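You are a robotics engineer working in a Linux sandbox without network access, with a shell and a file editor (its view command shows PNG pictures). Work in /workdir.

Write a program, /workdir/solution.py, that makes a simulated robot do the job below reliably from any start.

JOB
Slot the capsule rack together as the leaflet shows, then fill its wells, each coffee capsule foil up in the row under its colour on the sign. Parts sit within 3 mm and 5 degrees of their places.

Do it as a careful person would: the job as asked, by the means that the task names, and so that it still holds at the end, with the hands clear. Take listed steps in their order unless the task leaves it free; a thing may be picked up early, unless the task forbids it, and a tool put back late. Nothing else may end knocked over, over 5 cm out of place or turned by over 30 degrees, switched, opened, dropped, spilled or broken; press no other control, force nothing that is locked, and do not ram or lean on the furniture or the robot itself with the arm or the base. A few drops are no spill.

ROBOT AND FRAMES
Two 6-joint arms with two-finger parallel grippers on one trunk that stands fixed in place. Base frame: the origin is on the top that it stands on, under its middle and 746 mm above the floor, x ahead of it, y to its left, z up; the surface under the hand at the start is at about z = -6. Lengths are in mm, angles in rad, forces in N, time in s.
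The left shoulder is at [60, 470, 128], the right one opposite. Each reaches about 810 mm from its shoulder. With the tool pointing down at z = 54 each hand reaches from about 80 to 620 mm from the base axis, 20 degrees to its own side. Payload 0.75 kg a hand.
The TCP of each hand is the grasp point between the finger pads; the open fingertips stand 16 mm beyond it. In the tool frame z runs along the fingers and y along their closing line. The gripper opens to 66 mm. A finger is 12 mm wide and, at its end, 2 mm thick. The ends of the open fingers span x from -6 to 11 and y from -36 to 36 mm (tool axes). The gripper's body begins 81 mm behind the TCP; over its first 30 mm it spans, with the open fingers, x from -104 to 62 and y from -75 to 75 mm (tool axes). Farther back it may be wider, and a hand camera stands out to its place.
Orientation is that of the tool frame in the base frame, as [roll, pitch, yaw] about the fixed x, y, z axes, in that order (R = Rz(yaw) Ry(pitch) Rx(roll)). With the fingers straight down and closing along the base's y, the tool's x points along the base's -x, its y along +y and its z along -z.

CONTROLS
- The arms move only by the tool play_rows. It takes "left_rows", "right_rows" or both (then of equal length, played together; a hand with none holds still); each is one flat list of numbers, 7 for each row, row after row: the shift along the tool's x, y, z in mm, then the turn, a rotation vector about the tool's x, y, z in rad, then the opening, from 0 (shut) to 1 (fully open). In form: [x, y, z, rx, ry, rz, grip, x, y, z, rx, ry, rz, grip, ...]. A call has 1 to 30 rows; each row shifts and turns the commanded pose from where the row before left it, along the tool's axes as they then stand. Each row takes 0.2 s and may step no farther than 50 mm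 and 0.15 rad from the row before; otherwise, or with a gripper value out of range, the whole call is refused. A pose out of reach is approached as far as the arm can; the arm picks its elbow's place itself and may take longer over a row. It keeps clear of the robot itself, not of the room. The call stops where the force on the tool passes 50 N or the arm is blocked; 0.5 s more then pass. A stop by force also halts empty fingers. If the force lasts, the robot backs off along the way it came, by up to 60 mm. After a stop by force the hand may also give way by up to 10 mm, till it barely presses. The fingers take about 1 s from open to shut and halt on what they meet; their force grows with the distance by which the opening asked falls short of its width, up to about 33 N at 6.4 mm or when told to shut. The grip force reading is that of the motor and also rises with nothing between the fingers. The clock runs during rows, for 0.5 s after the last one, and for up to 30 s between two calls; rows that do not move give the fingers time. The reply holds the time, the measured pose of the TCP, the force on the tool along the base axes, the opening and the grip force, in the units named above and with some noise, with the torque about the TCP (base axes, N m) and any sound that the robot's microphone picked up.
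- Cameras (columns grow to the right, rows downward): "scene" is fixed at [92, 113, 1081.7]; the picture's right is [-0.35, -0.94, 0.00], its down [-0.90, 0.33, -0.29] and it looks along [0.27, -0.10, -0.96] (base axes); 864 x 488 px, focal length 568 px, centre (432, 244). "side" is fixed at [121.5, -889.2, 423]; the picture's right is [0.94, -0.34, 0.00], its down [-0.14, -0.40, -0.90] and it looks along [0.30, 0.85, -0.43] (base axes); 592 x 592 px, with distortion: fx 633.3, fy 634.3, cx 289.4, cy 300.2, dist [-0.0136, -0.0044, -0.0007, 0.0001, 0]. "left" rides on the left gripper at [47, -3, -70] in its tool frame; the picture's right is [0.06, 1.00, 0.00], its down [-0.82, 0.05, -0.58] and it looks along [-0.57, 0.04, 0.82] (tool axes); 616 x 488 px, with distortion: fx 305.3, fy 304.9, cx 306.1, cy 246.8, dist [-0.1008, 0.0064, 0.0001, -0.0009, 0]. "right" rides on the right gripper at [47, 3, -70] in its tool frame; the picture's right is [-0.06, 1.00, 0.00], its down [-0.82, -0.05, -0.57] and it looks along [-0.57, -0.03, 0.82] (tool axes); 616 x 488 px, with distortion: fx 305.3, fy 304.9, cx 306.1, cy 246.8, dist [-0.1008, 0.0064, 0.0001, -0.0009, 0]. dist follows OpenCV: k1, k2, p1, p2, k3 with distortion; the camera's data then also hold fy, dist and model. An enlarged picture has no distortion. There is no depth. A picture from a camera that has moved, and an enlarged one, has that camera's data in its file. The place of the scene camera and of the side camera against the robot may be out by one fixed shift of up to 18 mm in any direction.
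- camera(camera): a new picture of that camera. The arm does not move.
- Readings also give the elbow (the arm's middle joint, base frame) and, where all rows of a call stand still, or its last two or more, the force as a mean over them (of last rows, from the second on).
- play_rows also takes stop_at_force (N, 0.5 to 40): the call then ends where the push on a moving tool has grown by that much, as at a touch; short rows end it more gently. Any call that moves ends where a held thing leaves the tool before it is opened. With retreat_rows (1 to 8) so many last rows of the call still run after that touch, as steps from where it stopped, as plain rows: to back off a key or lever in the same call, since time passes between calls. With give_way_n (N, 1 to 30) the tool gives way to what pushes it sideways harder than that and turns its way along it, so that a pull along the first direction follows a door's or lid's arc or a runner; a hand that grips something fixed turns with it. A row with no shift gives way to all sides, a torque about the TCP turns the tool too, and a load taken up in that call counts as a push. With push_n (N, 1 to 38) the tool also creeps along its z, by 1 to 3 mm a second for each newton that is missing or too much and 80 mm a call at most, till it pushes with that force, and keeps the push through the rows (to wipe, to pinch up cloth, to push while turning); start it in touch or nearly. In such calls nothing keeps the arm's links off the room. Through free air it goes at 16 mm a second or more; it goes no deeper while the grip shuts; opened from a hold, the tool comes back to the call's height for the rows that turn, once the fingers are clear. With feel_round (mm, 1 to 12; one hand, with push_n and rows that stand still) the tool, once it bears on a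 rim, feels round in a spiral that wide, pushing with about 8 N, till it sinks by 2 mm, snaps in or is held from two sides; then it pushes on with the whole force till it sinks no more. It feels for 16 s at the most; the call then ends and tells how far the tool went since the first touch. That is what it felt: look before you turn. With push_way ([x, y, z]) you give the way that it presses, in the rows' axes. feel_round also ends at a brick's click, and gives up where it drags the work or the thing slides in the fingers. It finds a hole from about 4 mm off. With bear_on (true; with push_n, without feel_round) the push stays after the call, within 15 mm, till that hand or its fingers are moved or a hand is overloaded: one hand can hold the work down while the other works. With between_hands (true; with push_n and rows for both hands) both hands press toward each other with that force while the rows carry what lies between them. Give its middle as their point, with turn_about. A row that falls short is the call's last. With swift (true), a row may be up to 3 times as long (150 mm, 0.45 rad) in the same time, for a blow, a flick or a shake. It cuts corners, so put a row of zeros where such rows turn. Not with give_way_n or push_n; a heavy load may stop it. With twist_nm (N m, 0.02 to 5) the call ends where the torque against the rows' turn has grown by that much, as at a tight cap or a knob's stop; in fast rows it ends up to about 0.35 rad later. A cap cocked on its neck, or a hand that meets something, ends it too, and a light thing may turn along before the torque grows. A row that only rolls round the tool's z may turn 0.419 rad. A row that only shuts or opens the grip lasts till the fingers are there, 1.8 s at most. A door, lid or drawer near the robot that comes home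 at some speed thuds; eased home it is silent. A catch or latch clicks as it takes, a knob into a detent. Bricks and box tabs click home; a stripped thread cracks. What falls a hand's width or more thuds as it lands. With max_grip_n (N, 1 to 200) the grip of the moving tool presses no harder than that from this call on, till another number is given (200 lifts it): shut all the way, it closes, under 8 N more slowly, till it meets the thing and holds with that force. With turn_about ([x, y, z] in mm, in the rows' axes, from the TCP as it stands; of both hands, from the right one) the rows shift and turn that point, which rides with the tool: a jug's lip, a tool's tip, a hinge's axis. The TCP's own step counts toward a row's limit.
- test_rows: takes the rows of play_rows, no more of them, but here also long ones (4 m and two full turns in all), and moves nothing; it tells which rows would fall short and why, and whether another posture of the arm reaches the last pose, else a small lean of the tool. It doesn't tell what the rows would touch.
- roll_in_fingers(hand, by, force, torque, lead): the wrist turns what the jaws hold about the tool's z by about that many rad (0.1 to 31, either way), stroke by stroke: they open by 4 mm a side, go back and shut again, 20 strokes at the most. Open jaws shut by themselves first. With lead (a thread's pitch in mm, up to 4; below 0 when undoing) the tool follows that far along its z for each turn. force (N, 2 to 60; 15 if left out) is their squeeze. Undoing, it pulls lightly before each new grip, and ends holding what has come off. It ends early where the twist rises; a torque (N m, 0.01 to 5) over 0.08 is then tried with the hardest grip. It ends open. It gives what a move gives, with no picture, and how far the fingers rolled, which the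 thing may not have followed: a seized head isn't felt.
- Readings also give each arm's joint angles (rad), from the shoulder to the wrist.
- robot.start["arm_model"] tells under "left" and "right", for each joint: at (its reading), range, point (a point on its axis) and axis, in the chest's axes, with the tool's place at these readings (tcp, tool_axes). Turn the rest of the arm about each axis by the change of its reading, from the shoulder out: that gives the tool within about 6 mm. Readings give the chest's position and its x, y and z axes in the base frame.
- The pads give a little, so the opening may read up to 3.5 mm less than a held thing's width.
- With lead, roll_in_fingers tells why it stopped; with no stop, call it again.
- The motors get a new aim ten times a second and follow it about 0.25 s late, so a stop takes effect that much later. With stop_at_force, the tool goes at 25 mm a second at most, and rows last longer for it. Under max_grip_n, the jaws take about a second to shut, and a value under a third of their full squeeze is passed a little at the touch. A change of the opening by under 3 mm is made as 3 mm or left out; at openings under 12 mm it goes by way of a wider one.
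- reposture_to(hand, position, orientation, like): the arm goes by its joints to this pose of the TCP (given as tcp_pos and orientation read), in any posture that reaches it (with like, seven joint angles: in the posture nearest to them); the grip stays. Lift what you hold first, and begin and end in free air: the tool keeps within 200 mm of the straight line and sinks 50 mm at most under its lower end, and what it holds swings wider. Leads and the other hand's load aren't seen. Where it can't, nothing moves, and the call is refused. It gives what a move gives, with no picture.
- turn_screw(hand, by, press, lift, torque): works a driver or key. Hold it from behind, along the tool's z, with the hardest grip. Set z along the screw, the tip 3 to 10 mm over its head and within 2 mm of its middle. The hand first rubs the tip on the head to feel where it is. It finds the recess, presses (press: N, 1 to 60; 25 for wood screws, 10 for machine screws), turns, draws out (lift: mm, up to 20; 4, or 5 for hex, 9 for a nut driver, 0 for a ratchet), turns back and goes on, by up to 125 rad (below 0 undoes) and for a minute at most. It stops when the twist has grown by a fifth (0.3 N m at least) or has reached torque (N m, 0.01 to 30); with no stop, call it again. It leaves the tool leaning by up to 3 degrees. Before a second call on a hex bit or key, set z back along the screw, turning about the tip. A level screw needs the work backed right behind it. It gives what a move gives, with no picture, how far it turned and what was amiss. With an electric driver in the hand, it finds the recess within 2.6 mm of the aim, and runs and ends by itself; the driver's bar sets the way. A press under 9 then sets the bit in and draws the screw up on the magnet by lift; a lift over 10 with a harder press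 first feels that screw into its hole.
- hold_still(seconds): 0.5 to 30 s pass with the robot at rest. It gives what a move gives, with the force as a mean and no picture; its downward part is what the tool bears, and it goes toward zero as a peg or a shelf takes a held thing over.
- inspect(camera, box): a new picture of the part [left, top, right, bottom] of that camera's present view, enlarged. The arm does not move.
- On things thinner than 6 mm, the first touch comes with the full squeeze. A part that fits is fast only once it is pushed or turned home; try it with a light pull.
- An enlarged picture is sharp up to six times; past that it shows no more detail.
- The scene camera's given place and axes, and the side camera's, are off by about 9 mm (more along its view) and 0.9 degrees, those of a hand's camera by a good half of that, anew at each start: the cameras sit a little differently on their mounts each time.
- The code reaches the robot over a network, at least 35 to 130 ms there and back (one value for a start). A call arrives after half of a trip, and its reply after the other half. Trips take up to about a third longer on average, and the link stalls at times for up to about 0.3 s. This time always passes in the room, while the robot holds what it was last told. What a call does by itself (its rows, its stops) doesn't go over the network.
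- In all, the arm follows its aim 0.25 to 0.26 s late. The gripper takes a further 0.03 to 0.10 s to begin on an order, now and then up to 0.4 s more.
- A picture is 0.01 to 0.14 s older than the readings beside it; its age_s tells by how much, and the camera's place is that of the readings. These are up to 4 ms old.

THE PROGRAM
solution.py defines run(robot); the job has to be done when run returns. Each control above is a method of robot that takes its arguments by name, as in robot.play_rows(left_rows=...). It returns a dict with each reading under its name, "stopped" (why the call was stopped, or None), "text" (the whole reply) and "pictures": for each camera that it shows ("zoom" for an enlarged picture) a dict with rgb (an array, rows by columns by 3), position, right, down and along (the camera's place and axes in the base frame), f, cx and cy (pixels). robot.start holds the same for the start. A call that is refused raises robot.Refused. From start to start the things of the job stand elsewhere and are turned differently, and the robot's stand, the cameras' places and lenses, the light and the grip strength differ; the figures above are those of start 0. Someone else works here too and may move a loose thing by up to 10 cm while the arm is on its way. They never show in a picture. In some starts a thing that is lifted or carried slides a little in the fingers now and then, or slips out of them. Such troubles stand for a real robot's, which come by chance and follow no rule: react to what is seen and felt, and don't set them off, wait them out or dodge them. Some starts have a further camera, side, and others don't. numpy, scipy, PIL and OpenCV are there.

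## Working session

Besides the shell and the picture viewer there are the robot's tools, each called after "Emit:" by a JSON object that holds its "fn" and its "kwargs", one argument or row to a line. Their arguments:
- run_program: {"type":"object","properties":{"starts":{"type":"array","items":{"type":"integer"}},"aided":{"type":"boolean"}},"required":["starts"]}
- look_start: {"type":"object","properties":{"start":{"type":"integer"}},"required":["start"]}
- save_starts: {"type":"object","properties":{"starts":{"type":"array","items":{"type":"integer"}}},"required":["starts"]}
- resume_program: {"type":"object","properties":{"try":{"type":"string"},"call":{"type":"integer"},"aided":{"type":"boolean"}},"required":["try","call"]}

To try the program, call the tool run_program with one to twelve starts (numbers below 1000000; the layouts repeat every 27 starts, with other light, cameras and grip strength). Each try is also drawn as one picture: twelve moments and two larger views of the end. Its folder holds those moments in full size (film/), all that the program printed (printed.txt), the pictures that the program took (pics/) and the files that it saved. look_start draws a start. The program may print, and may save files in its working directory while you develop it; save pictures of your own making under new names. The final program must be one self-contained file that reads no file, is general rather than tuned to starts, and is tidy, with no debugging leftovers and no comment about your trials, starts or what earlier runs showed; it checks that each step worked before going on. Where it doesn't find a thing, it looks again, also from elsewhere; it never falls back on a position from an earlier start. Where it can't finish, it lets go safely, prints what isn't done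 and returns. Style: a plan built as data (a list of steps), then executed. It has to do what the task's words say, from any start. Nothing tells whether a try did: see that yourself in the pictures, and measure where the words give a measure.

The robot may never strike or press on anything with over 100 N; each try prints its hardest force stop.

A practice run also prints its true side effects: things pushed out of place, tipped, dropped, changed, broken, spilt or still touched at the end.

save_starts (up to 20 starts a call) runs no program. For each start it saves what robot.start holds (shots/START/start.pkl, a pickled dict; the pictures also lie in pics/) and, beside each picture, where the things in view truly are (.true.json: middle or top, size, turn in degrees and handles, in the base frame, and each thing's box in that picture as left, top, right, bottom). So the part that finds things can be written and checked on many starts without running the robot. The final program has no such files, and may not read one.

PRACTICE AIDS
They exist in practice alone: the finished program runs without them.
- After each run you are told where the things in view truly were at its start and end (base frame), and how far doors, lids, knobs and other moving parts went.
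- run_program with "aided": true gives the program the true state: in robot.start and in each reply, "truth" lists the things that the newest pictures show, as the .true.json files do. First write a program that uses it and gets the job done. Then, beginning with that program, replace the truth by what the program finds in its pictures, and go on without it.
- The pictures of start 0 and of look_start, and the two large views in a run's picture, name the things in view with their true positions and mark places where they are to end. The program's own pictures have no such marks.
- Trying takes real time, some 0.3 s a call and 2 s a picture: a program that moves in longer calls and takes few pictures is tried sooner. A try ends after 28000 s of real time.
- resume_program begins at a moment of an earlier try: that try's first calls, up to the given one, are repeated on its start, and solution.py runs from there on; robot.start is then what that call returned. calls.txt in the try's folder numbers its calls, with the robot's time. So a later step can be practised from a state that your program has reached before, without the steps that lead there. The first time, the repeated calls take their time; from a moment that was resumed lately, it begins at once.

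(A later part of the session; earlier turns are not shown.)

```bash
cd /workdir && sed -n 165,262p p/h_skills.py
```

```text
        if min(cameras.count(arm.camera) for arm in self.arms) < 5:
            raise Trouble("the hands' pictures don't agree")
        world.unpack_holder()
        dump(world)  #DBG

    def watch(self, arm, points, facing=None, extra=(), ranges=((170, 270), (250, 420))):
        """Brings the arm's camera to where it sees these points well; False if there is no such place."""
        arm.opening = arm.FULL_OPENING
        for distances in ranges:
            views = self.planner.vantages(arm, points, distances, facing, extra)
            for q, share in sorted(views, key=lambda view: 0.02 * norm(view[0] - arm.q) - view[1])[:4]:
                way = self.planner.route(arm, q, insist=False) if share > 0.35 else None
                if way is not None:
                    arm.travel(way)
                    return True
        return False

    def read_sign(self):
        sign = self.done["sign"]
        spots = np.array([np.linspace(p.mean(0) - (18, 0, 0), p.mean(0) + (18, 0, 0), 12) for p in PATCHES])
        for arm in self.arms:
            if self.watch(arm, apply(sign.pose(), np.vstack(spots)), -sign.pose()[:3, Y]):
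                picture = self.world.photograph(arm.camera, apply(sign.pose(), 1.2 * SIGN.corners))
                self.world.measure([(picture, sign)])
                colours = [picture.flavour(apply(inv(arm.camera.pose()) @ sign.pose(), row)) for row in spots]
                log("sign", colours)  #DBG
                if set(colours) == set(HUES):
                    return colours
                self.park(arm)
        raise Trouble("the sign couldn't be read")

    def clear_of(self, arm, T):
        """The pose in the clear from which the tool goes straight to T, or to which it leaves."""
        part = self.world.held_by(arm)
        out = self.planner.way_out(arm, T, arm.grasp.opening if part else arm.opening,
                                   self.planner.obstacles([part, *self.arms]), part and (part.T, part.shape))
        return shift(z=30) @ T if out is None else out

    def holds(self, arm):
        return abs(arm.width - arm.grasp.width) < 2.5 + 0.12 * arm.grasp.width

    def close_on(self, arm, part, grasp):
        arm.grasp = grasp
        arm.grip(0, max_grip_n=grasp.force)
        if not self.holds(arm):
            arm.grip(grasp.opening)
            raise Trouble(f"the fingers missed the {part.name}")
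        on_part = adjoint(grasp.T)
        self.world.loosen(part, on_part @ spread((0.7, 1.2, 0.5), (0.02, 0.02, 0.015)) @ on_part.T)
        self.belief.attach(part, arm.tool)
        arm.load = (HANDLING[part.shape].mass, part.T[:3, 3])

    def let_go(self, arm, part, support):
        self.belief.attach(part, support)
        arm.load = arm.NO_LOAD
        arm.grip(min(arm.grasp.opening, arm.grasp.width + 10))
        self.world.loosen(part, spread(1, (0.03, 0.03 if part.shape is CAPSULE else 0.01, 0.01)))

    def pick(self, arm, part, grasp):
        """Takes the part up; if it turns out to lie otherwise than was planned for, the hand stays above it."""
        log("PICK", arm.hand, part.name, log6(grasp.T @ DOWN) * U, "at", part.pose()[:3, 3])  #DBG
        world, lay, planned = self.world, part.pose(), part.pose() @ grasp.T

        def target():
            if not world.look(arm.camera, part) or length_of(part.pose() - lay) > 11:
                raise Trouble(f"the {part.name} isn't where it was")
            return part.pose() @ grasp.T

        self.park(world.other(arm))
        arm.opening = grasp.opening
        start = self.clear_of(arm, planned)
        self.move(arm, arm.joints_for(start))
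        near = [t for t in world.loose if t is not part and t.shape.distance((inv(t.pose()) @ planned)[None, :3, 3]) < 130]
        for thing in world.missed(near, [world.scene, arm.camera]):
            raise Trouble(f"the {thing.name} isn't where it was")
        world.loosen(part, world.play(part))
        T = target()
        if length_of((T - planned) @ shift(z=-60)) > 7:
            return
        back = unit((start - planned)[:3, 3])
        over = shift(*back * min(length_of(start - planned), (14 if part.shape in (SHELF, CAPSULE) else 26) / back[Z]))
        arm.glide(over @ T)
        T, tolerance = target(), np.array([1.2, 1, 1.2, 0.03, 0.03, 0.02])
        arm.steer(arm.tool, over @ T, 1.5 * tolerance, 3)
        arm.glide(shift(*2 * back) @ T, 6)
        arm.steer(arm.tool, T, tolerance, 5)
        self.close_on(arm, part, grasp)
        if grasp.force == BY_THE_POST.force:
            self.hoist(arm, part)
        arm.glide(self.clear_of(arm, arm.tool.pose()), 6)
        self.check_hold(arm, part)

    def hoist(self, arm, side):
        """Stands a fallen side up on its lower edge, by its post, which turns between the lightly shut fingers."""
        T, tool, edge = side.pose(), arm.tool.pose(), shift(z=SIDE.bounds[0, Z])
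        upright = T @ edge @ turn(X, np.linspace(0, -np.arctan2(T[Z, Y], T[Z, Z]), 28)) @ inv(edge)
        grip = apply(inv(side.T), (2.5, 0, 12))
        arc = apply(upright, grip) - apply(T, grip)
```

```bash
cd /workdir && cat p/b_shapes.py p/c_belief.py
```

```text
# ------------------------------------------------------------------------------------ shapes

class Shape:
    """A solid made of boxes (low corner, high corner), and the edges that show in pictures."""

    def __init__(self, boxes, edges=()):
        self.boxes = np.sort(np.array(boxes, float), axis=1)
        self.edges = np.array(edges, float).reshape(-1, 2, 3)
        self.bounds = np.array([self.boxes[:, 0].min(0), self.boxes[:, 1].max(0)])
        self.corners = np.array(list(itertools.product(*self.bounds.T)))

    def edges_from(self, eye):
        return self.edges

    def vagueness(self, eye):
        """By how much a fit may be off although its edges match well."""
        return np.zeros((6, 6))

    @functools.cache
    def points(self, step):
        grids = [[np.linspace(a, b, 2 + int((b - a) / step)) for a, b in box.T] for box in self.boxes]
        return np.array([p for grid in grids for p in itertools.product(*grid)])

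    def excess(self, points):
        return np.maximum(self.boxes[:, 0] - points[:, None], points[:, None] - self.boxes[:, 1])

    def distance(self, points):
        """Signed distance of points from the solid."""
        out = self.excess(points)
        return (norm(np.maximum(out, 0), axis=2) + np.minimum(out.max(2), 0)).min(1)

    def crossing(self, eye, rays, grow):
        return slab_crossing(self.boxes, eye, rays, grow)

    def hides(self, eye, points, grow):
        """Which points the solid, grown by so much, hides from the eye."""
        rays = points - eye + 1e-9
        enter, leave = slab_crossing(self.bounds[None], eye, rays, grow)
        hidden = (enter < leave)[:, 0]
        if hidden.any():
            enter, leave = self.crossing(eye, rays[hidden], grow)
            hidden[hidden] = (enter < leave).any(1)
        return hidden


class CapsuleShape(Shape):
    """A cone with a rim; its boxes stand for the cylinders inside them."""
    BASE, NECK, RIM = 16.3, 19.0, 21.4
    ATTITUDES = np.array([turn(Z, 2 * np.pi * k / n) @ turn(X, tilt) for tilt, n in
                          ((0, 1), (0.4, 8), (0.85, 12), (1.35, 16), (1.8, 16), (2.7, 8), (np.pi, 1)) for k in range(n)])

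    def __init__(self):
        tiers = (self.RIM - 0.2, 11, 12), (self.BASE + 1.1, 0, 11), (self.BASE - 0.3, -12, 0)
        super().__init__([[(-r, -r, a), (r, r, b)] for r, a, b in tiers], circle(0, 12, self.RIM, 32))
        self.corners = np.array(circle(0, 12, self.RIM, 12) + circle(0, -12, self.BASE, 12))[:, 0]

    def points(self, step):
        return self.corners

    def excess(self, points):
        radial = np.hypot(points[:, :1], points[:, 1:2]) - self.boxes[:, 1, 0]
        return np.stack([radial, super().excess(points)[..., Z]], -1)

    def crossing(self, eye, rays, grow):
        enter, leave = super().crossing(eye, rays, grow)
        a = (rays[:, :2] ** 2).sum(1, keepdims=True)
        middle = -rays[:, :2] @ eye[:2, None] / a
        half = np.sqrt(np.maximum(middle ** 2 - (eye[:2] @ eye[:2] - (self.boxes[:, 1, 0] + grow) ** 2) / a, 0))
        return np.maximum(enter, middle - half), np.minimum(leave, middle + half)

    def vagueness(self, eye):
        """The edge of the foil can be taken for that of the rim, a millimetre farther out."""
        return spread(0.3, 0.05) + np.outer(*[np.r_[0.025 * eye, 0, 0, 0]] * 2)

    def edges_from(self, eye):
        """The rim, and the outline of the cone as the eye sees it."""
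        radius = self.BASE + (self.NECK - self.BASE) * (eye[Z] + 12) / 23
        graze = np.clip(radius / (np.hypot(eye[X], eye[Y]) + 1e-9), -1, 1)
        towards, half = np.arctan2(eye[Y], eye[X]), np.arccos(graze)
        edges = list(self.edges)
        if abs(graze) < 0.95:
            edges += list(apply(turn(Z, towards + np.array([-half, half])), [[self.BASE, 0, -11.8], [self.NECK, 0, 11]]))
        if abs(graze) < 0.95 or eye[Z] < -12:
            angles = np.linspace(-np.pi, np.pi, 25) if eye[Z] < -12 else np.linspace(-half, half, 13)
            edges += itertools.pairwise(apply(turn(Z, towards + angles), [self.BASE, 0, -11.8]))
        return np.array(edges)


def slab_crossing(boxes, eye, rays, grow):
    """Where rays enter and leave boxes, as shares of their lengths."""
    enter, leave = 0.0, 1.0
    for k in (X, Y, Z):
        a = (boxes[:, 0, k] - grow - eye[k]) / rays[:, k, None]
        b = (boxes[:, 1, k] + grow - eye[k]) / rays[:, k, None]
        enter, leave = np.maximum(enter, np.minimum(a, b)), np.minimum(leave, np.maximum(a, b))
    return enter, leave


def loop(points):
    return list(zip(points, np.roll(points, -1, axis=0)))


def rectangle(x0, x1, y0, y1, z):
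    return loop(np.array([[x0, y0, z], [x1, y0, z], [x1, y1, z], [x0, y1, z]], float))


def circle(x, z, radius, n):
    corner = radius * (1 + np.pi ** 2 / (3 * n * n))
    return loop(apply(turn(Z, np.arange(n) * 2 * np.pi / n), [corner, 0, z]) + [x, 0, 0])


def board(cuts, heights, straight, half, boxes=(), edges=()):
    """An upright board: one long edge is straight, the other has these heights between the cuts."""
    spans = list(zip(cuts, cuts[1:], heights))
    outline = [(cuts[0], straight)] + [(x, z) for a, b, z in spans for x in (a, b)] + [(cuts[-1], straight)]
    near, far = (np.array([[x, y, z] for x, z in outline], float) for y in (-half, half))
    return Shape([[(a, -half, straight), (b, half, z)] for a, b, z in spans] + list(boxes),
                 loop(near) + loop(far) + list(zip(near, far)) + list(edges))


def foot_shape():
    rim, end, a, b = 124.5, 114.4, SPAN - 6.5, SPAN + 6.5
    boxes = [[(-rim, -rim, -7), (rim, rim, -3)], [(-a, -rim, -7), (a, rim, 6.5)]]
    edges = rectangle(-rim, rim, -rim, rim, 6.5)
    for s in (-1, 1):
        boxes += [[(s * b, -rim, -7), (s * rim, rim, 6.5)], [(-rim, s * end, -7), (rim, s * rim, 6.5)]]
        edges += rectangle(s * a, s * b, -end, end, 7) + rectangle(s * a, s * b, -end, end, -2.8)
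    return Shape(boxes, edges + rectangle(-rim, rim, -rim, rim, -6.7))


# Each part has its origin in its middle. The rack's front, with the lettering, is the foot's -y.
SPAN = 95.0
PINS, TREADS = (-88, -36, 16, 68), (-47, -23, 1, 25)
RAIL_SLOT, SIGN_SLOT = 1.0, 104.0
WELLS, WELL_DEPTH = (-60, 0, 60), 9.0
NOTCHED = (-112.8, -SPAN - 6.6, -SPAN + 6.6, SPAN - 6.6, SPAN + 6.6, 112.8)
PATCHES = np.array([[(x - 24.2, -3, -5), (x + 24.2, -3, -5), (x + 24.2, -3, 9.5), (x - 24.2, -3, 9.5)]
                    for x in WELLS])
PATCH_EDGES = [edge for patch in PATCHES for edge in loop(patch)]
WELL_EDGES = [edge for x in WELLS for edge in circle(x, 8, 18.75, 24)]

FOOT = foot_shape()
SIDE = board((-113.8, -62, -10, RAIL_SLOT - 3.6, RAIL_SLOT + 3.6, 42, 94, SIGN_SLOT - 3.6, SIGN_SLOT + 3.6, 113.8),
             (-47, -23, 1, -15, 1, 25, 80, 56, 80), -79.7, 5.8,
             boxes=[[(x - 3, -3, z), (x + 3, 3, z + 12)] for x, z in zip(PINS, TREADS)])
RAIL = board(NOTCHED, (-14.8, 0, -14.8, 0, -14.8), 14.8, 2.8)
SIGN = board(NOTCHED, (-30.8, -23, -30.8, -23, -30.8), 30.8, 2.8, edges=PATCH_EDGES)
SHELF = board((-112.7, 112.7), (7.7,), -7.7, 24.7,
              edges=WELL_EDGES + [e for x in (-SPAN, SPAN) for z in (-8, 8) for e in circle(x, z, 3.7, 10)])
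CAPSULE = CapsuleShape()
# What only one face of a part shows, and the half turn that brings the blank face there.
MARKS = {SIGN: (Shape(SIGN.boxes, PATCH_EDGES), turn(Z, np.pi)), SHELF: (Shape(SHELF.boxes, WELL_EDGES), turn(X, np.pi))}
# The quarter turns about its length that lay a part on another face.
OTHER_FACES = {SIDE: [1, -1], RAIL: [1], SIGN: [1, -1], SHELF: [1, 2]}
HOLDER = Shape([[(-60, -85, 0), (60, 88, 19.7)]], rectangle(-60, 60, -85, 88, 19.7))
MAT_THICKNESS = 8.0
MAT = Shape([[(-185, -460, -MAT_THICKNESS), (185, 460, 0)]], rectangle(-184.6, 184.6, -459.4, 459.4, 0))
TABLE = Shape([[(-900, -1200, -100), (900, 1200, -MAT_THICKNESS)]])
# The leaflet leans back behind the mat. The hands keep out of the room under it, and of the corner beside it.
LEAFLET = Shape([[(160, -209, 0), (161, 209, 1)]], loop([(0, -209, 0), (0, 209, 0), (153, 209, 265), (153, -209, 265)]))
BACKDROP = Shape([[(0.577 * z - 2, -225, z), (700, 225, z + 20)] for z in range(0, 280, 20)])
CORNER = Shape([[(198, -900, 0), (900, -480, 90)], [(235, -480, 0), (900, -400, 90)]])
# The upright parts as they stand in their holder.
RACKED = {"rail": (RAIL, shift(0, -66, 23)), "sign": (SIGN, shift(0, -24, 39)),
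          "side 1": (SIDE, shift(0, 20, 88)), "side 2": (SIDE, shift(0, 66, 88))}
KIT = Shape([apply(T, box) for shape, T in RACKED.values() for box in shape.boxes] + list(HOLDER.boxes),
            np.vstack([apply(T, shape.edges) for shape, T in RACKED.values()]))

# A finger by sections: z, its two ends and its outer ridge in x, and its two faces counted from the opening.
FINGER = np.array([[17, -3, 8, 8, 0, 2], [0, -9, 14, 10, 1, 10], [-20, -17, 21, 12, 3, 20],
                   [-45, -26, 30, 19, 5, 27], [-72, -22, 26, 26, 5, 27]], float)
HAND_BODY = Shape([[(-20, -75, -96), (22, 75, -70)], [(46, -10, -94), (64, 10, -74)],
                   [(-40, -30, -135), (40, 30, -85)], [(-116, -24, -137), (-40, 24, -93)]])
UPPER_ARM = Shape([[(-35, -40, 0), (35, 40, LINK)], [(0, -45, LINK - 45), (100, 45, LINK + 40)]])
FOREARM = Shape([[(-26, -26, 0), (26, 26, LINK - 90)], [(-36, -42, LINK - 90), (36, 42, LINK + 30)]])
WRIST = Shape([[(-34, -34, 0), (34, 34, 70)]])
STAND = Shape([[(-5, s * 405, -10), (125, s * 535, 175)] for s in (-1, 1)]
              + [[(-150, s * 370, -10), (160, s * 570, 22)] for s in (-1, 1)]
              + [[(-52, -52, -10), (52, 52, 60)], [(-25, -25, 0), (25, 25, 1000)]])


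@functools.cache
def fingers(width):
    """The fingers at an opening: as a solid, and as points on their faces."""
    levels = (17, 13, 9, 5, 0, -5, -10, -15, -21, -28, -36, -45, -58, -72)
    boxes, points = [], []
    for s in (-1, 1):
        for lower, z in zip(levels[:1] + levels, levels):
            x0, x1, ridge, inner, outer = (np.interp(-z, -FINGER[:, 0], column) for column in FINGER[:, 1:].T)
            boxes.append([(x0, s * (width / 2 + inner - 1), z), (ridge, s * (width / 2 + outer), lower)])
            points += [(x, s * (width / 2 + y), z) for x in np.linspace(x0, x1, 4) for y in (inner, outer)]
    return Shape(boxes), np.array(points)
# ------------------------------------------------------------------------------------ belief

class Node:
    """A frame whose pose T on its parent (None: the robot's base) is estimated."""

    def __init__(self, name, parent, T, shape=None):
        self.name, self.parent, self.T, self.shape = name, parent, T, shape
        self.block, self.sharpest = None, 0
        self.colour, self.seat, self.guides, self.setbacks = None, None, [], 0

    def pose(self):
        return self.T if self.parent is None else self.parent.pose() @ self.T

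    def lineage(self):
        """The node and all that bear it."""
        return [self] + (self.parent.lineage() if self.parent else [])

    def sensitivity(self):
        return np.eye(6)

    def correct(self, step):
        self.T = self.T @ exp6(step)

    def way_back(self):
        """A function that gives the step back to the present estimate."""
        return lambda T=self.T: log6(inv(self.T) @ T)


class Joints(Node):
    """The tool's pose as the joints give it; what is estimated is the offset of each reading."""

    def __init__(self, hand, base):
        super().__init__(hand, base, I4)
        self.reading, self.offset = np.zeros(6), np.zeros(6)

    def read(self, reading):
        self.reading = reading
        self.T = forward(self.name, reading + self.offset)

    def sensitivity(self):
        return jacobian(self.name, self.reading + self.offset)

    def correct(self, step):
        self.offset = self.offset + step
        self.read(self.reading)

    def way_back(self):
        return lambda offset=self.offset: offset - self.offset


class Belief:
    """An extended Kalman filter over a tree of frames."""
    NOISE = spread(0.1, 0.001)

    def __init__(self):
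        self.nodes, self.P = [], np.zeros((0, 0))
        self.pending = None

    def add(self, node, covariance):
        """Enters a node, or forgets all that was known of it."""
        if node.block is None:
            node.block = slice(len(self.P), len(self.P) + 6)
            self.nodes.append(node)
            self.P = block_diag(self.P, covariance)
        self.P[node.block] = self.P[:, node.block] = 0
        self.loosen(node, covariance)
        return node

    def loosen(self, node, covariance):
        self.P[node.block, node.block] += covariance

    def fade(self, node, kept, covariance):
        """Lets a small error drift toward a new one of this covariance."""
        node.T = exp6(kept * log6(node.T))
        if self.pending is not None:
            self.pending[node.block] *= kept
        self.P[node.block] *= kept
        self.P[:, node.block] *= kept
        self.loosen(node, (1 - kept ** 2) * covariance)

    def chain(self, node):
        T, J = I4, np.zeros((6, len(self.P)))
        while node is not None:
            J[:, node.block] = adjoint(inv(T)) @ node.sensitivity()
            T, node = node.T @ T, node.parent
        return T, J

    def relative(self, frame, node):
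        """The pose of a node in another's frame, and its derivative by the state."""
        (A, Ja), (B, Jb) = self.chain(frame), self.chain(node)
        T = inv(A) @ B
        return T, Jb - adjoint(inv(T)) @ Ja

    def expect(self, frame, node):
        T, J = self.relative(frame, node)
        return T, J @ self.P @ J.T + self.NOISE

    def attach(self, node, parent):
        """From now on the node moves with this parent."""
        node.T, J = self.relative(parent, node)
        node.parent = parent
        self.P[node.block] = J @ self.P
        self.P[:, node.block] = self.P @ J.T

    def update(self, frame, node, T, information, pull=np.zeros(6)):
        """Takes in a measurement, given by the curvature and the slope of its likelihood at T."""
        expected, J = self.relative(frame, node)
        cross = self.P @ J.T
        gain = cross @ np.linalg.inv(np.eye(6) + information @ (J @ cross + self.NOISE))
        self.P -= gain @ information @ cross.T
        self.P = (self.P + self.P.T) / 2
        if self.pending is None:
            self.correct(gain @ (information @ log6(inv(expected) @ T) + pull))
        else:
            self.pending += gain @ (information @ (log6(inv(expected) @ T) - J @ self.pending) + pull)

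    def correct(self, step):
        self.pending = None
        for node in self.nodes:
            node.correct(step[node.block])

    def keep(self):
        """A function that brings back the present belief."""
        P, states = self.P.copy(), [dict(vars(node)) for node in self.nodes]

        def bring_back():
            self.P = P.copy()
            for node, state in zip(self.nodes, states):
                vars(node).update(state)
        return bring_back

    def bookmark(self):
        """A function that goes back to the present belief. The corrections then pend, so that
        the filter stays linearised about the better estimate that it has come to meanwhile."""
        P, ways = self.P.copy(), [node.way_back() for node in self.nodes]

        def rewind():
            self.P, self.pending = P, np.concatenate([way() for way in ways])
        return rewind
```

```bash
cd /workdir && cat p/f_world.py
```

```text
# ------------------------------------------------------------------------------------- world

# One explanation of a set of pictures: what has moved, the fits that follow, and a function that adopts it.
Account = collections.namedtuple("Account", "evidence movers fits adopt")
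# A supposed pose T of a thing: how much speaks for it, the share of its edges that match, and points on them.
Trial = collections.namedtuple("Trial", "merit support T points")


class World:
    """All that is known of the table, and the looking that keeps it up to date."""
    MATCH = 0.43
    LIKELY = 0.52
    SURE = 0.62
    STARTLING = 25
    PROOF = 6

    def __init__(self, robot):
        self.robot, self.belief = robot, Belief()
        self.arms = [Arm(robot, hand, self.belief) for hand in SHOULDER]
        scene = robot.start["pictures"]["scene"]
        self.scene = self.belief.add(Camera("scene", None, given_pose(scene), scene, 6), spread(14, 0.013))
        self.ground = self.belief.add(Node("top of the mat", None, shift(z=2)), spread((0, 0, 9), 0))
        self.mat, self.holder = Node("mat", None, I4, MAT), Node("holder", None, I4, KIT)
        self.foot = Node("foot", None, I4, FOOT)
        self.parts = [Node(name, None, I4, shape) for name, (shape, _) in RACKED.items()]
        self.parts += [Node(f"shelf {k + 1}", None, I4, SHELF) for k in range(len(PINS))]
        for colour, k in itertools.product(HUES, range(len(PINS))):
            self.parts.append(Node(f"{colour} capsule {k + 1}", None, I4, CAPSULE))
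            self.parts[-1].colour = colour
        self.leaflet, self.record, self.as_surveyed = shift(195, -200), None, None

    @property
    def things(self):
        """Everything whose place is known."""
        return [thing for thing in (self.foot, self.holder, *self.parts) if thing.parent is not None]

    @property
    def loose(self):
        return [part for part in self.parts if part.parent is self.ground]

    def other(self, arm):
        return self.arms[arm is self.arms[0]]

    def held_by(self, arm):
        return next((part for part in self.parts if part.parent is arm.tool), None)

    def carrier(self, part):
        return next((arm for arm in self.arms if part.parent is arm.tool), None)

    def solids(self, without=()):
        solids = [(I4, STAND)] + [(thing.pose(), thing.shape) for thing in self.things if thing not in without]
        return solids + [solid for arm in self.arms if arm not in without for solid in arm.solids()]

    def out_of_bounds(self):
        mat = self.mat.pose()
        return [(mat @ self.leaflet, BACKDROP), (mat, CORNER)] if self.mat.parent else []

    def loosen(self, thing, covariance):
        self.belief.loosen(thing, covariance)
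        for other in self.things:
            other.sharpest *= thing not in other.lineage()

    def photograph(self, camera, points=None):
        box = [0, 0, *camera.size.tolist()] if points is None else camera.box_around(points)
        data = self.robot.inspect(camera=camera.name, box=box)["pictures"]["zoom"]
        for arm in self.arms:
            if camera is arm.camera:
                arm.joints.read(inverse(arm.hand, given_pose(data) @ inv(HAND_CAMERA[arm.hand])))
            arm.age()
        if True: return shot(Picture(camera, data), data)  #DBG
        return Picture(camera, data)

    def match(self, picture, thing, slack=spread(0.25, 0.002)):
        expected, covariance = self.belief.expect(picture.camera, thing)
        back = inv(picture.camera.pose())
        solids = [(back @ T, shape) for T, shape in self.solids([thing])
                  if shape is not HAND_BODY or norm((back @ T)[:3, 3]) > 120]
        return picture.fit(thing.shape, expected, covariance + slack + thing.shape.vagueness(inv(expected)[:3, 3]), solids)

    def accept(self, picture, thing, fit):
        """Takes in a fit, the less the more it surprises, unless it only repeats what the fixed camera has shown."""
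        expected, covariance = self.belief.expect(picture.camera, thing)
        jump, noise = log6(inv(expected) @ fit.T), thing.shape.vagueness(inv(expected)[:3, 3])
        fit.surprise = jump @ np.linalg.solve(covariance + noise + spread(0.25, 0.003), jump)
        fit.jump = jump  #DBG
        if picture.camera is self.scene and not self.carrier(thing):
            if picture.f < 1.3 * thing.sharpest:
                return
            thing.sharpest = picture.f
        damping = np.linalg.inv(np.eye(6) + fit.information @ (noise + covariance * max(fit.surprise / self.STARTLING - 1, 0)))
        self.belief.update(picture.camera, thing, fit.T, damping @ fit.information, damping @ fit.pull)

    def play(self, node):
        """How a thing or a hand can move a little unseen: between the fingers, in its seat or along the table."""
        if node.shape is None:
            return Arm.WOBBLE / 4
        if self.carrier(node):
            frame, play = inv(node.T) @ shift(z=14), spread((0.7, 0.2, 0.7), HANDLING[node.shape].sway)
        elif node in (self.foot, self.holder):
            frame, play = I4, spread((1, 1, 0), (0, 0, 0.006))
        elif node.parent is self.ground:
            frame, play = inv(node.T) @ shift(*node.T[:3, 3]), spread((1, 1, 0.6), (0.02, 0.02, 0.012))
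        elif node.shape is CAPSULE:
            frame, play = I4, spread((0.6, 0.6, 0.5), (0.015, 0.015, 0.05))
        else:
            frame, play = shift(z=node.shape.bounds[0, Z]), spread((0.5, 0.4, 0.4), (0.006, 0.004, 0.003))
        return adjoint(frame) @ play @ adjoint(frame).T

    def suppose(self, movers, sights):
        """Takes in the sights, supposing that these things or hands have moved unseen."""
        for node in movers:
            self.loosen(node, 25 * self.play(node))
        fits = {}
        for sight in dict.fromkeys(sights):
            fit = fits[sight] = self.match(*sight)
            if fit.score > self.MATCH:
                self.accept(*sight, fit)
        return Account(sum(fit.evidence for fit in fits.values()) - self.PROOF * len(movers), movers, fits, self.belief.keep())

    def suspects(self, picture, thing):
        """What may have moved, and by about which step, if the picture doesn't show the thing as expected.
        A shelf that is off by one well still matches by half."""
        nodes = [arm.tool for arm in self.arms if (arm.tool is thing.parent) != (arm.camera is picture.camera)]
        nodes += [node for node in thing.lineage() if node in (thing, self.foot, self.holder) and self.record is None]
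        free_shelf = thing.shape is SHELF and thing in nodes and self.foot not in nodes
        return [(node, I4) for node in nodes] + [(thing, shift(x)) for x in WELLS if x and free_shelf]

    def measure(self, sights):
        """Takes in sights, each a picture and a thing in it, by the account that explains them best together.
        Gives for each thing True if it is seen at or near its place, False if not, and None if that can't be told."""
        start_again = self.belief.keep()
        last, best = None, self.suppose([], sights)
        first = best  #DBG
        while best is not last and len(best.movers) < 3:
            last = best
            doubtful = [sight for sight, fit in last.fits.items()
                        if fit.count > 30 and (fit.score < self.SURE or fit.surprise > self.STARTLING)]
            for sight in doubtful:
                for node, step in self.suspects(*sight):
                    if node not in last.movers:
                        start_again()
                        node.T = node.T @ step
                        best = max(best, self.suppose([*last.movers, node], [sight, *last.fits]), key=lambda account: account.evidence)
        best.adopt()
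        if best.movers: log("   MOVED", [n.name for n in best.movers], "%.1f" % (best.evidence - first.evidence), ["%s %.2f/%d %.0f" % (t.name, f.score, f.count, f.surprise) for (p, t), f in first.fits.items() if f.count and (f.score < self.SURE or f.surprise > self.STARTLING)])  #DBG
        for sight in sights: seen(self, *sight, best.fits[sight])  #DBG
        return {thing: self.verdict([fit for sight, fit in best.fits.items() if sight[1] is thing]) for _, thing in sights}

    def verdict(self, fits):
        surplus = sum(fit.count * (fit.score - self.MATCH) for fit in fits)
        if surplus > 0:
            return True
        return False if surplus < -4 and sum(fit.count for fit in fits) > 30 else None

    def find_in_hand(self, part, sights):
        """Tries how far a held part may have swung about the fingers' closing line; True if it is seen so."""
        self.loosen(part, 25 * self.play(part))
        start_again, accounts = self.belief.keep(), []
        for swing in shift(2.5, 0, 12) @ turn(Y, np.linspace(-1.5, 1.5, 11)) @ shift(-2.5, 0, -12):
            start_again()
            part.T = swing @ part.T
            accounts.append(self.suppose([part], sights))
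        best = max(accounts, key=lambda account: account.evidence)
        (best.adopt if best.evidence > 2 - self.PROOF else start_again)()
        for sight in sights: seen(self, *sight, best.fits[sight])  #DBG
        return best.evidence > 2 - self.PROOF

    def view(self, camera, things, also=(), margin=12.0):
        """The sights of things in a new picture framed on them, and of those that it may also show."""
        points = np.vstack([apply(t.pose(), t.shape.corners + margin * np.sign(t.shape.corners)) for t in things])
        picture = self.photograph(camera, points)
        return [(picture, thing) for thing in dict.fromkeys([*also, *things])]

    def look(self, camera, thing, margin=12.0):
        (picture, _), = sights = self.view(camera, [thing], margin=margin)
        found = self.measure(sights)[thing]
        if found and self.record is not None:
            self.record.append(([arm.joints.reading for arm in self.arms], picture, thing))
            picture.maps.clear()
        return found

    def missed(self, things, cameras):
        """Those of the things whose place is in view of one of the cameras, but that none of them sees there."""
        pictures = [self.photograph(camera) for camera in cameras]
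        scores = {thing: [fit.score for picture in pictures if (fit := self.match(picture, thing, spread(1.5, 0.01))).count > 35]
                  for thing in things}
        log("   present", {t.name: np.round(100 * np.array(s)).astype(int).tolist() for t, s in scores.items()})  #DBG
        return [thing for thing in things if max(scores[thing], default=1) < self.MATCH]

    def lose(self, thing):
        """From now on the thing's place isn't known; its pose is where it was last."""
        thing.T, thing.parent = thing.pose(), None

    def supports(self):
        """All that a thing can lie on."""
        mat = self.mat.pose()
        table = [(mat, MAT), (mat, TABLE)] if self.mat.parent else [(self.ground.T @ shift(z=MAT_THICKNESS), TABLE)]
        return table + [(thing.pose(), thing.shape) for thing in self.things if not self.carrier(thing)]

    def ground_under(self, shape, T, inset):
        """The heights over the mat of what is under a shape's points, short of its outline by the inset."""
        points = shape.points(9) * np.maximum(1 - inset / shape.bounds[1], 0)
        return first_hits(T[:3, 3] + (0, 0, 1e5), apply(T, points) - (0, 0, 500), self.supports())[:, Z] - self.ground.T[Z, 3]

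    def fall(self, shape, T):
        """About how far a shape would sink from this pose."""
        ground, heights = self.ground_under(shape, T, 8), apply(inv(self.ground.T) @ T, shape.points(9))[:, Z]
        return (heights - ground).min() + min(0.4 * np.ptp(ground), 12)

    def lay(self, camera, thing, T):
        """Supposes a lost thing to lie where the camera sees T: level on the table, or tilted on uneven ground."""
        eye = camera.pose()[:3, 3]
        ray = T[:3, 3] - eye
        T = shift(*first_hits(eye, T[None, :3, 3], self.supports())[0] - T[:3, 3]) @ T
        for _ in range(2):
            T = shift(*-ray * self.fall(thing.shape, T) / ray[Z]) @ T
        ground = self.ground_under(thing.shape, T, 8)
        height, tilt = np.clip(np.ptp(ground) / 2, 4, 12), 0.15 if np.ptp(ground) < 12 else 0.25
        if abs(T[Z, :3]).max() > 0.999 and ground.max() < 1 and np.ptp(self.ground_under(thing.shape, T, -3)) < 1:
            height, tilt = 0.4, 0.3 / thing.shape.bounds[1, X]
        thing.parent, thing.T = self.ground, inv(self.ground.T) @ T
        upright = adjoint(shift(*-T[:3, 3]) @ T).T
        self.belief.add(thing, upright @ spread((200, 200, height), (tilt, tilt, 0.3)) @ upright.T)
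        yaw = 0.2 if thing.shape is CAPSULE else 0.03
        self.belief.update(camera, thing, inv(camera.pose()) @ T,
                           upright @ spread((1 / 6, 1 / 6, 0), (0, 0, 1 / yaw)) @ upright.T)
        thing.sharpest = 0

    def trial(self, picture, thing, T):
        """How well a lost thing matches the picture at about this place."""
        last, eye = thing.T, picture.camera.pose()
        self.lay(picture.camera, thing, T)
        fit, T = self.match(picture, thing), thing.pose()
        thing.T, thing.parent = last, None
        points = apply(fit.T, picture.visible(thing.shape, fit.T, [], 6)[0])
        ring = apply(turn(Z, np.arange(24) * np.pi / 12), [14, 0, 6])
        shown = fit.count > 25 and fit.points / len(points) * picture.frames(apply(fit.T, thing.shape.points(30))).mean() > 0.4
        if not shown or thing.colour not in (None, picture.flavour(apply(fit.T, ring))):
            return Trial(-np.inf, 0, T, points)
        ray = eye[:3, :3] @ fit.T[:3, 3]
        length = fit.points * np.median(norm(np.diff(picture.pixels(points), axis=0), axis=1))
        return Trial(length * (fit.support - self.MATCH), fit.support, shift(*(eye - T)[:3, 3] + ray * (T - eye)[Z, 3] / ray[Z]) @ T, points)

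    def explain(self, picture):
        picture.explain([(inv(picture.camera.pose()) @ T, shape) for T, shape in self.supports()],
                        self.as_surveyed if picture.camera is self.scene else None)
        return picture

    def find(self, camera, things, fallen=False):
        """Searches all that the camera sees of the table for these things; gives those that weren't found."""
        for thing in things:
            self.lose(thing)
        picture = self.explain(self.photograph(camera))
        top = TopView(picture, self.ground.T[Z, 3])

        @functools.cache
        def places(shape):
            faces = turn(X, np.pi / 2 * np.array([0] + OTHER_FACES.get(shape, []) * fallen))
            return [T for face in faces for T in top.scan(shape, shift(z=-apply(face, shape.corners)[:, Z].min()) @ face,
                                                          np.arange(0, 2 * np.pi, 0.045), 14 if shape is SHELF else 5)]

        def spots(thing):
            taken = self.out_of_bounds()
            if thing.shape is CAPSULE:
                taken += [(other.pose(), other.shape) for other in self.things if other.shape is CAPSULE or not fallen]
                return [T for T in top.blobs(thing.colour)
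                        if in_sight(top.eye, T[None, :3, 3] + 12 * unit(T[:3, 3] - top.eye), taken)]
            self.explain(picture)
            trials = [self.trial(picture, thing, T) for T in places(thing.shape) if in_sight(top.eye, T[None, :3, 3], taken)]
            trials = [trial for trial in trials if trial.support and picture.is_new(trial.points).mean() > 0.45]
            trials.append(self.trial(picture, thing, shift(z=-self.fall(thing.shape, thing.T)) @ thing.T))
            log("   trials", [(int(t.merit), int(100 * t.support), *t.T[:3, 3].astype(int).tolist()) for t in sorted(trials, key=lambda t: -t.merit)[:4] if t.support])  #DBG
            return [trial.T for trial in sorted(trials, key=lambda trial: -trial.merit) if trial.support > self.MATCH]

        return [thing for thing in things if not any(self.confirm(camera, thing, T, fallen) for T in spots(thing)[:4])]

    def confirm(self, camera, thing, spot, fallen):
        """Checks the supposed place of a lost thing in an enlarged picture, and settles how it lies."""
        close = self.photograph(camera, apply(spot, thing.shape.corners + 20 * np.sign(thing.shape.corners)))
        best = self.trial(close, thing, spot)

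        def better(poses):
            return max([best] + [self.trial(close, thing, T) for T in poses], key=lambda trial: trial.merit)

        if thing.shape is CAPSULE and (fallen or best.support < 0.72):
            best = best._replace(merit=1.3 * best.merit)
            best = better(shift(*spot[:3, 3]) @ CAPSULE.ATTITUDES)
        elif thing.shape in OTHER_FACES and fallen:
            best = better(T for axis in (X, Y, Z) if (T := best.T @ turn(axis, np.pi))[Z, Z] > -0.7 or thing.shape is SHELF)
            if best.support < 0.72:
                best = better(best.T @ turn(X, roll) @ turn(Y if abs(best.T[Z, Z]) > 0.7 else Z, pitch)
                              for roll in (-0.5, 0, 0.5) for pitch in (-0.3, 0, 0.3))
        log("   found" if best.support >= (self.SURE if thing.shape is CAPSULE else self.LIKELY) else "   no", thing.name, "at", best.T[:3, 3], best.T[2, :3], "%.2f" % best.support, DBG["n"])  #DBG
        if best.support < (self.SURE if thing.shape is CAPSULE else self.LIKELY):
            return False
        self.lay(camera, thing, best.T)
        fit = self.match(close, thing)
        if (flip := self.half_turn(close, thing.shape, fit.T)) is not None:
            log("   flipped")  #DBG
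            self.lose(thing)
            self.lay(camera, thing, best.T @ flip)
            fit = self.match(close, thing)
        self.accept(close, thing, fit)
        seen(self, close, thing, fit)  #DBG
        return True

    @staticmethod
    def half_turn(picture, shape, T):
        """The half turn, if any, by which the lettering, the wells or the patches lie otherwise than at T."""
        if shape is FOOT:
            lettering = np.array([[(x, y, 7) for x in range(-45, 46, 3)] for y in range(-120, -98, 2)], float)
            front, back = (picture.colours(picture.pixels(apply(T, lettering * (1, s, 1)))).std() for s in (1, -1))
            return turn(Z, np.pi) if back > front else None
        if shape in MARKS:
            marks, flip = MARKS[shape]
            fits = (picture.fit(marks, pose, spread(0.4, 0.003)) for pose in (T, T @ flip))
            front, back = (fit.count * (fit.score - 0.25) for fit in fits)
            return flip if back > front else None
        return None

    def find_mat(self):
        picture = self.explain(self.photograph(self.scene))
        T = TopView(picture, self.ground.T[Z, 3]).scan(MAT, I4, np.arange(-0.6, 0.6, 0.01), 1)[0]
        self.mat.parent, self.mat.T = self.ground, inv(self.ground.T) @ T
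        self.belief.add(self.mat, spread((30, 30, 0), (0, 0, 0.02)))
        fit = self.match(picture, self.mat)
        if fit.score < self.MATCH:
            self.mat.parent = None
            raise Trouble("the mat wasn't found")
        self.belief.update(self.scene, self.mat, fit.T, np.diag([1, 1, 0, 0, 0, 1e5]))
        leaflet = picture.fit(LEAFLET, fit.T @ shift(215, -222, -3), spread((10, 20, 3), (0.006, 0.01, 0.03)))
        if leaflet.score > self.SURE:
            self.leaflet = exp6(log6(inv(fit.T) @ leaflet.T) * (1, 1, 0, 0, 0, 1))
        log("   leaflet %.2f" % leaflet.score, log6(self.leaflet) * U)  #DBG

    def unpack_holder(self):
        """From here on, each part in the holder is followed by itself."""
        self.holder.shape = HOLDER
        for part in self.parts[:len(RACKED)]:
            part.parent, part.T = self.holder, RACKED[part.name][1]
            self.belief.add(part, spread((2, 0.5, 0.3), (0.015, 0.002, 0.004)))

    def replay(self, rewind):
        """Measures the recorded pictures anew and takes them in again, now that the large errors are known.
        Gives the camera of each picture that matches well."""
        def stand(readings):
            for arm, reading in zip(self.arms, readings):
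                arm.joints.read(reading)
                arm.age()

        record, self.record, fits = self.record, None, []
        present = [arm.joints.reading for arm in self.arms]
        for readings, picture, thing in record:
            stand(readings)
            fits.append(self.match(picture, thing, spread(0.7, 0.004)))
            picture.maps.clear()
        rewind()
        for (readings, picture, thing), fit in zip(record, fits):
            stand(readings)
            if fit.score > self.MATCH:
                self.belief.update(picture.camera, thing, fit.T, fit.information, fit.pull)
        self.belief.correct(self.belief.pending)
        stand(present)
        log("   replay", [round(float(fit.score), 2) for fit in fits])  #DBG
        return [picture.camera for (_, picture, _), fit in zip(record, fits) if fit.score > self.SURE]
```

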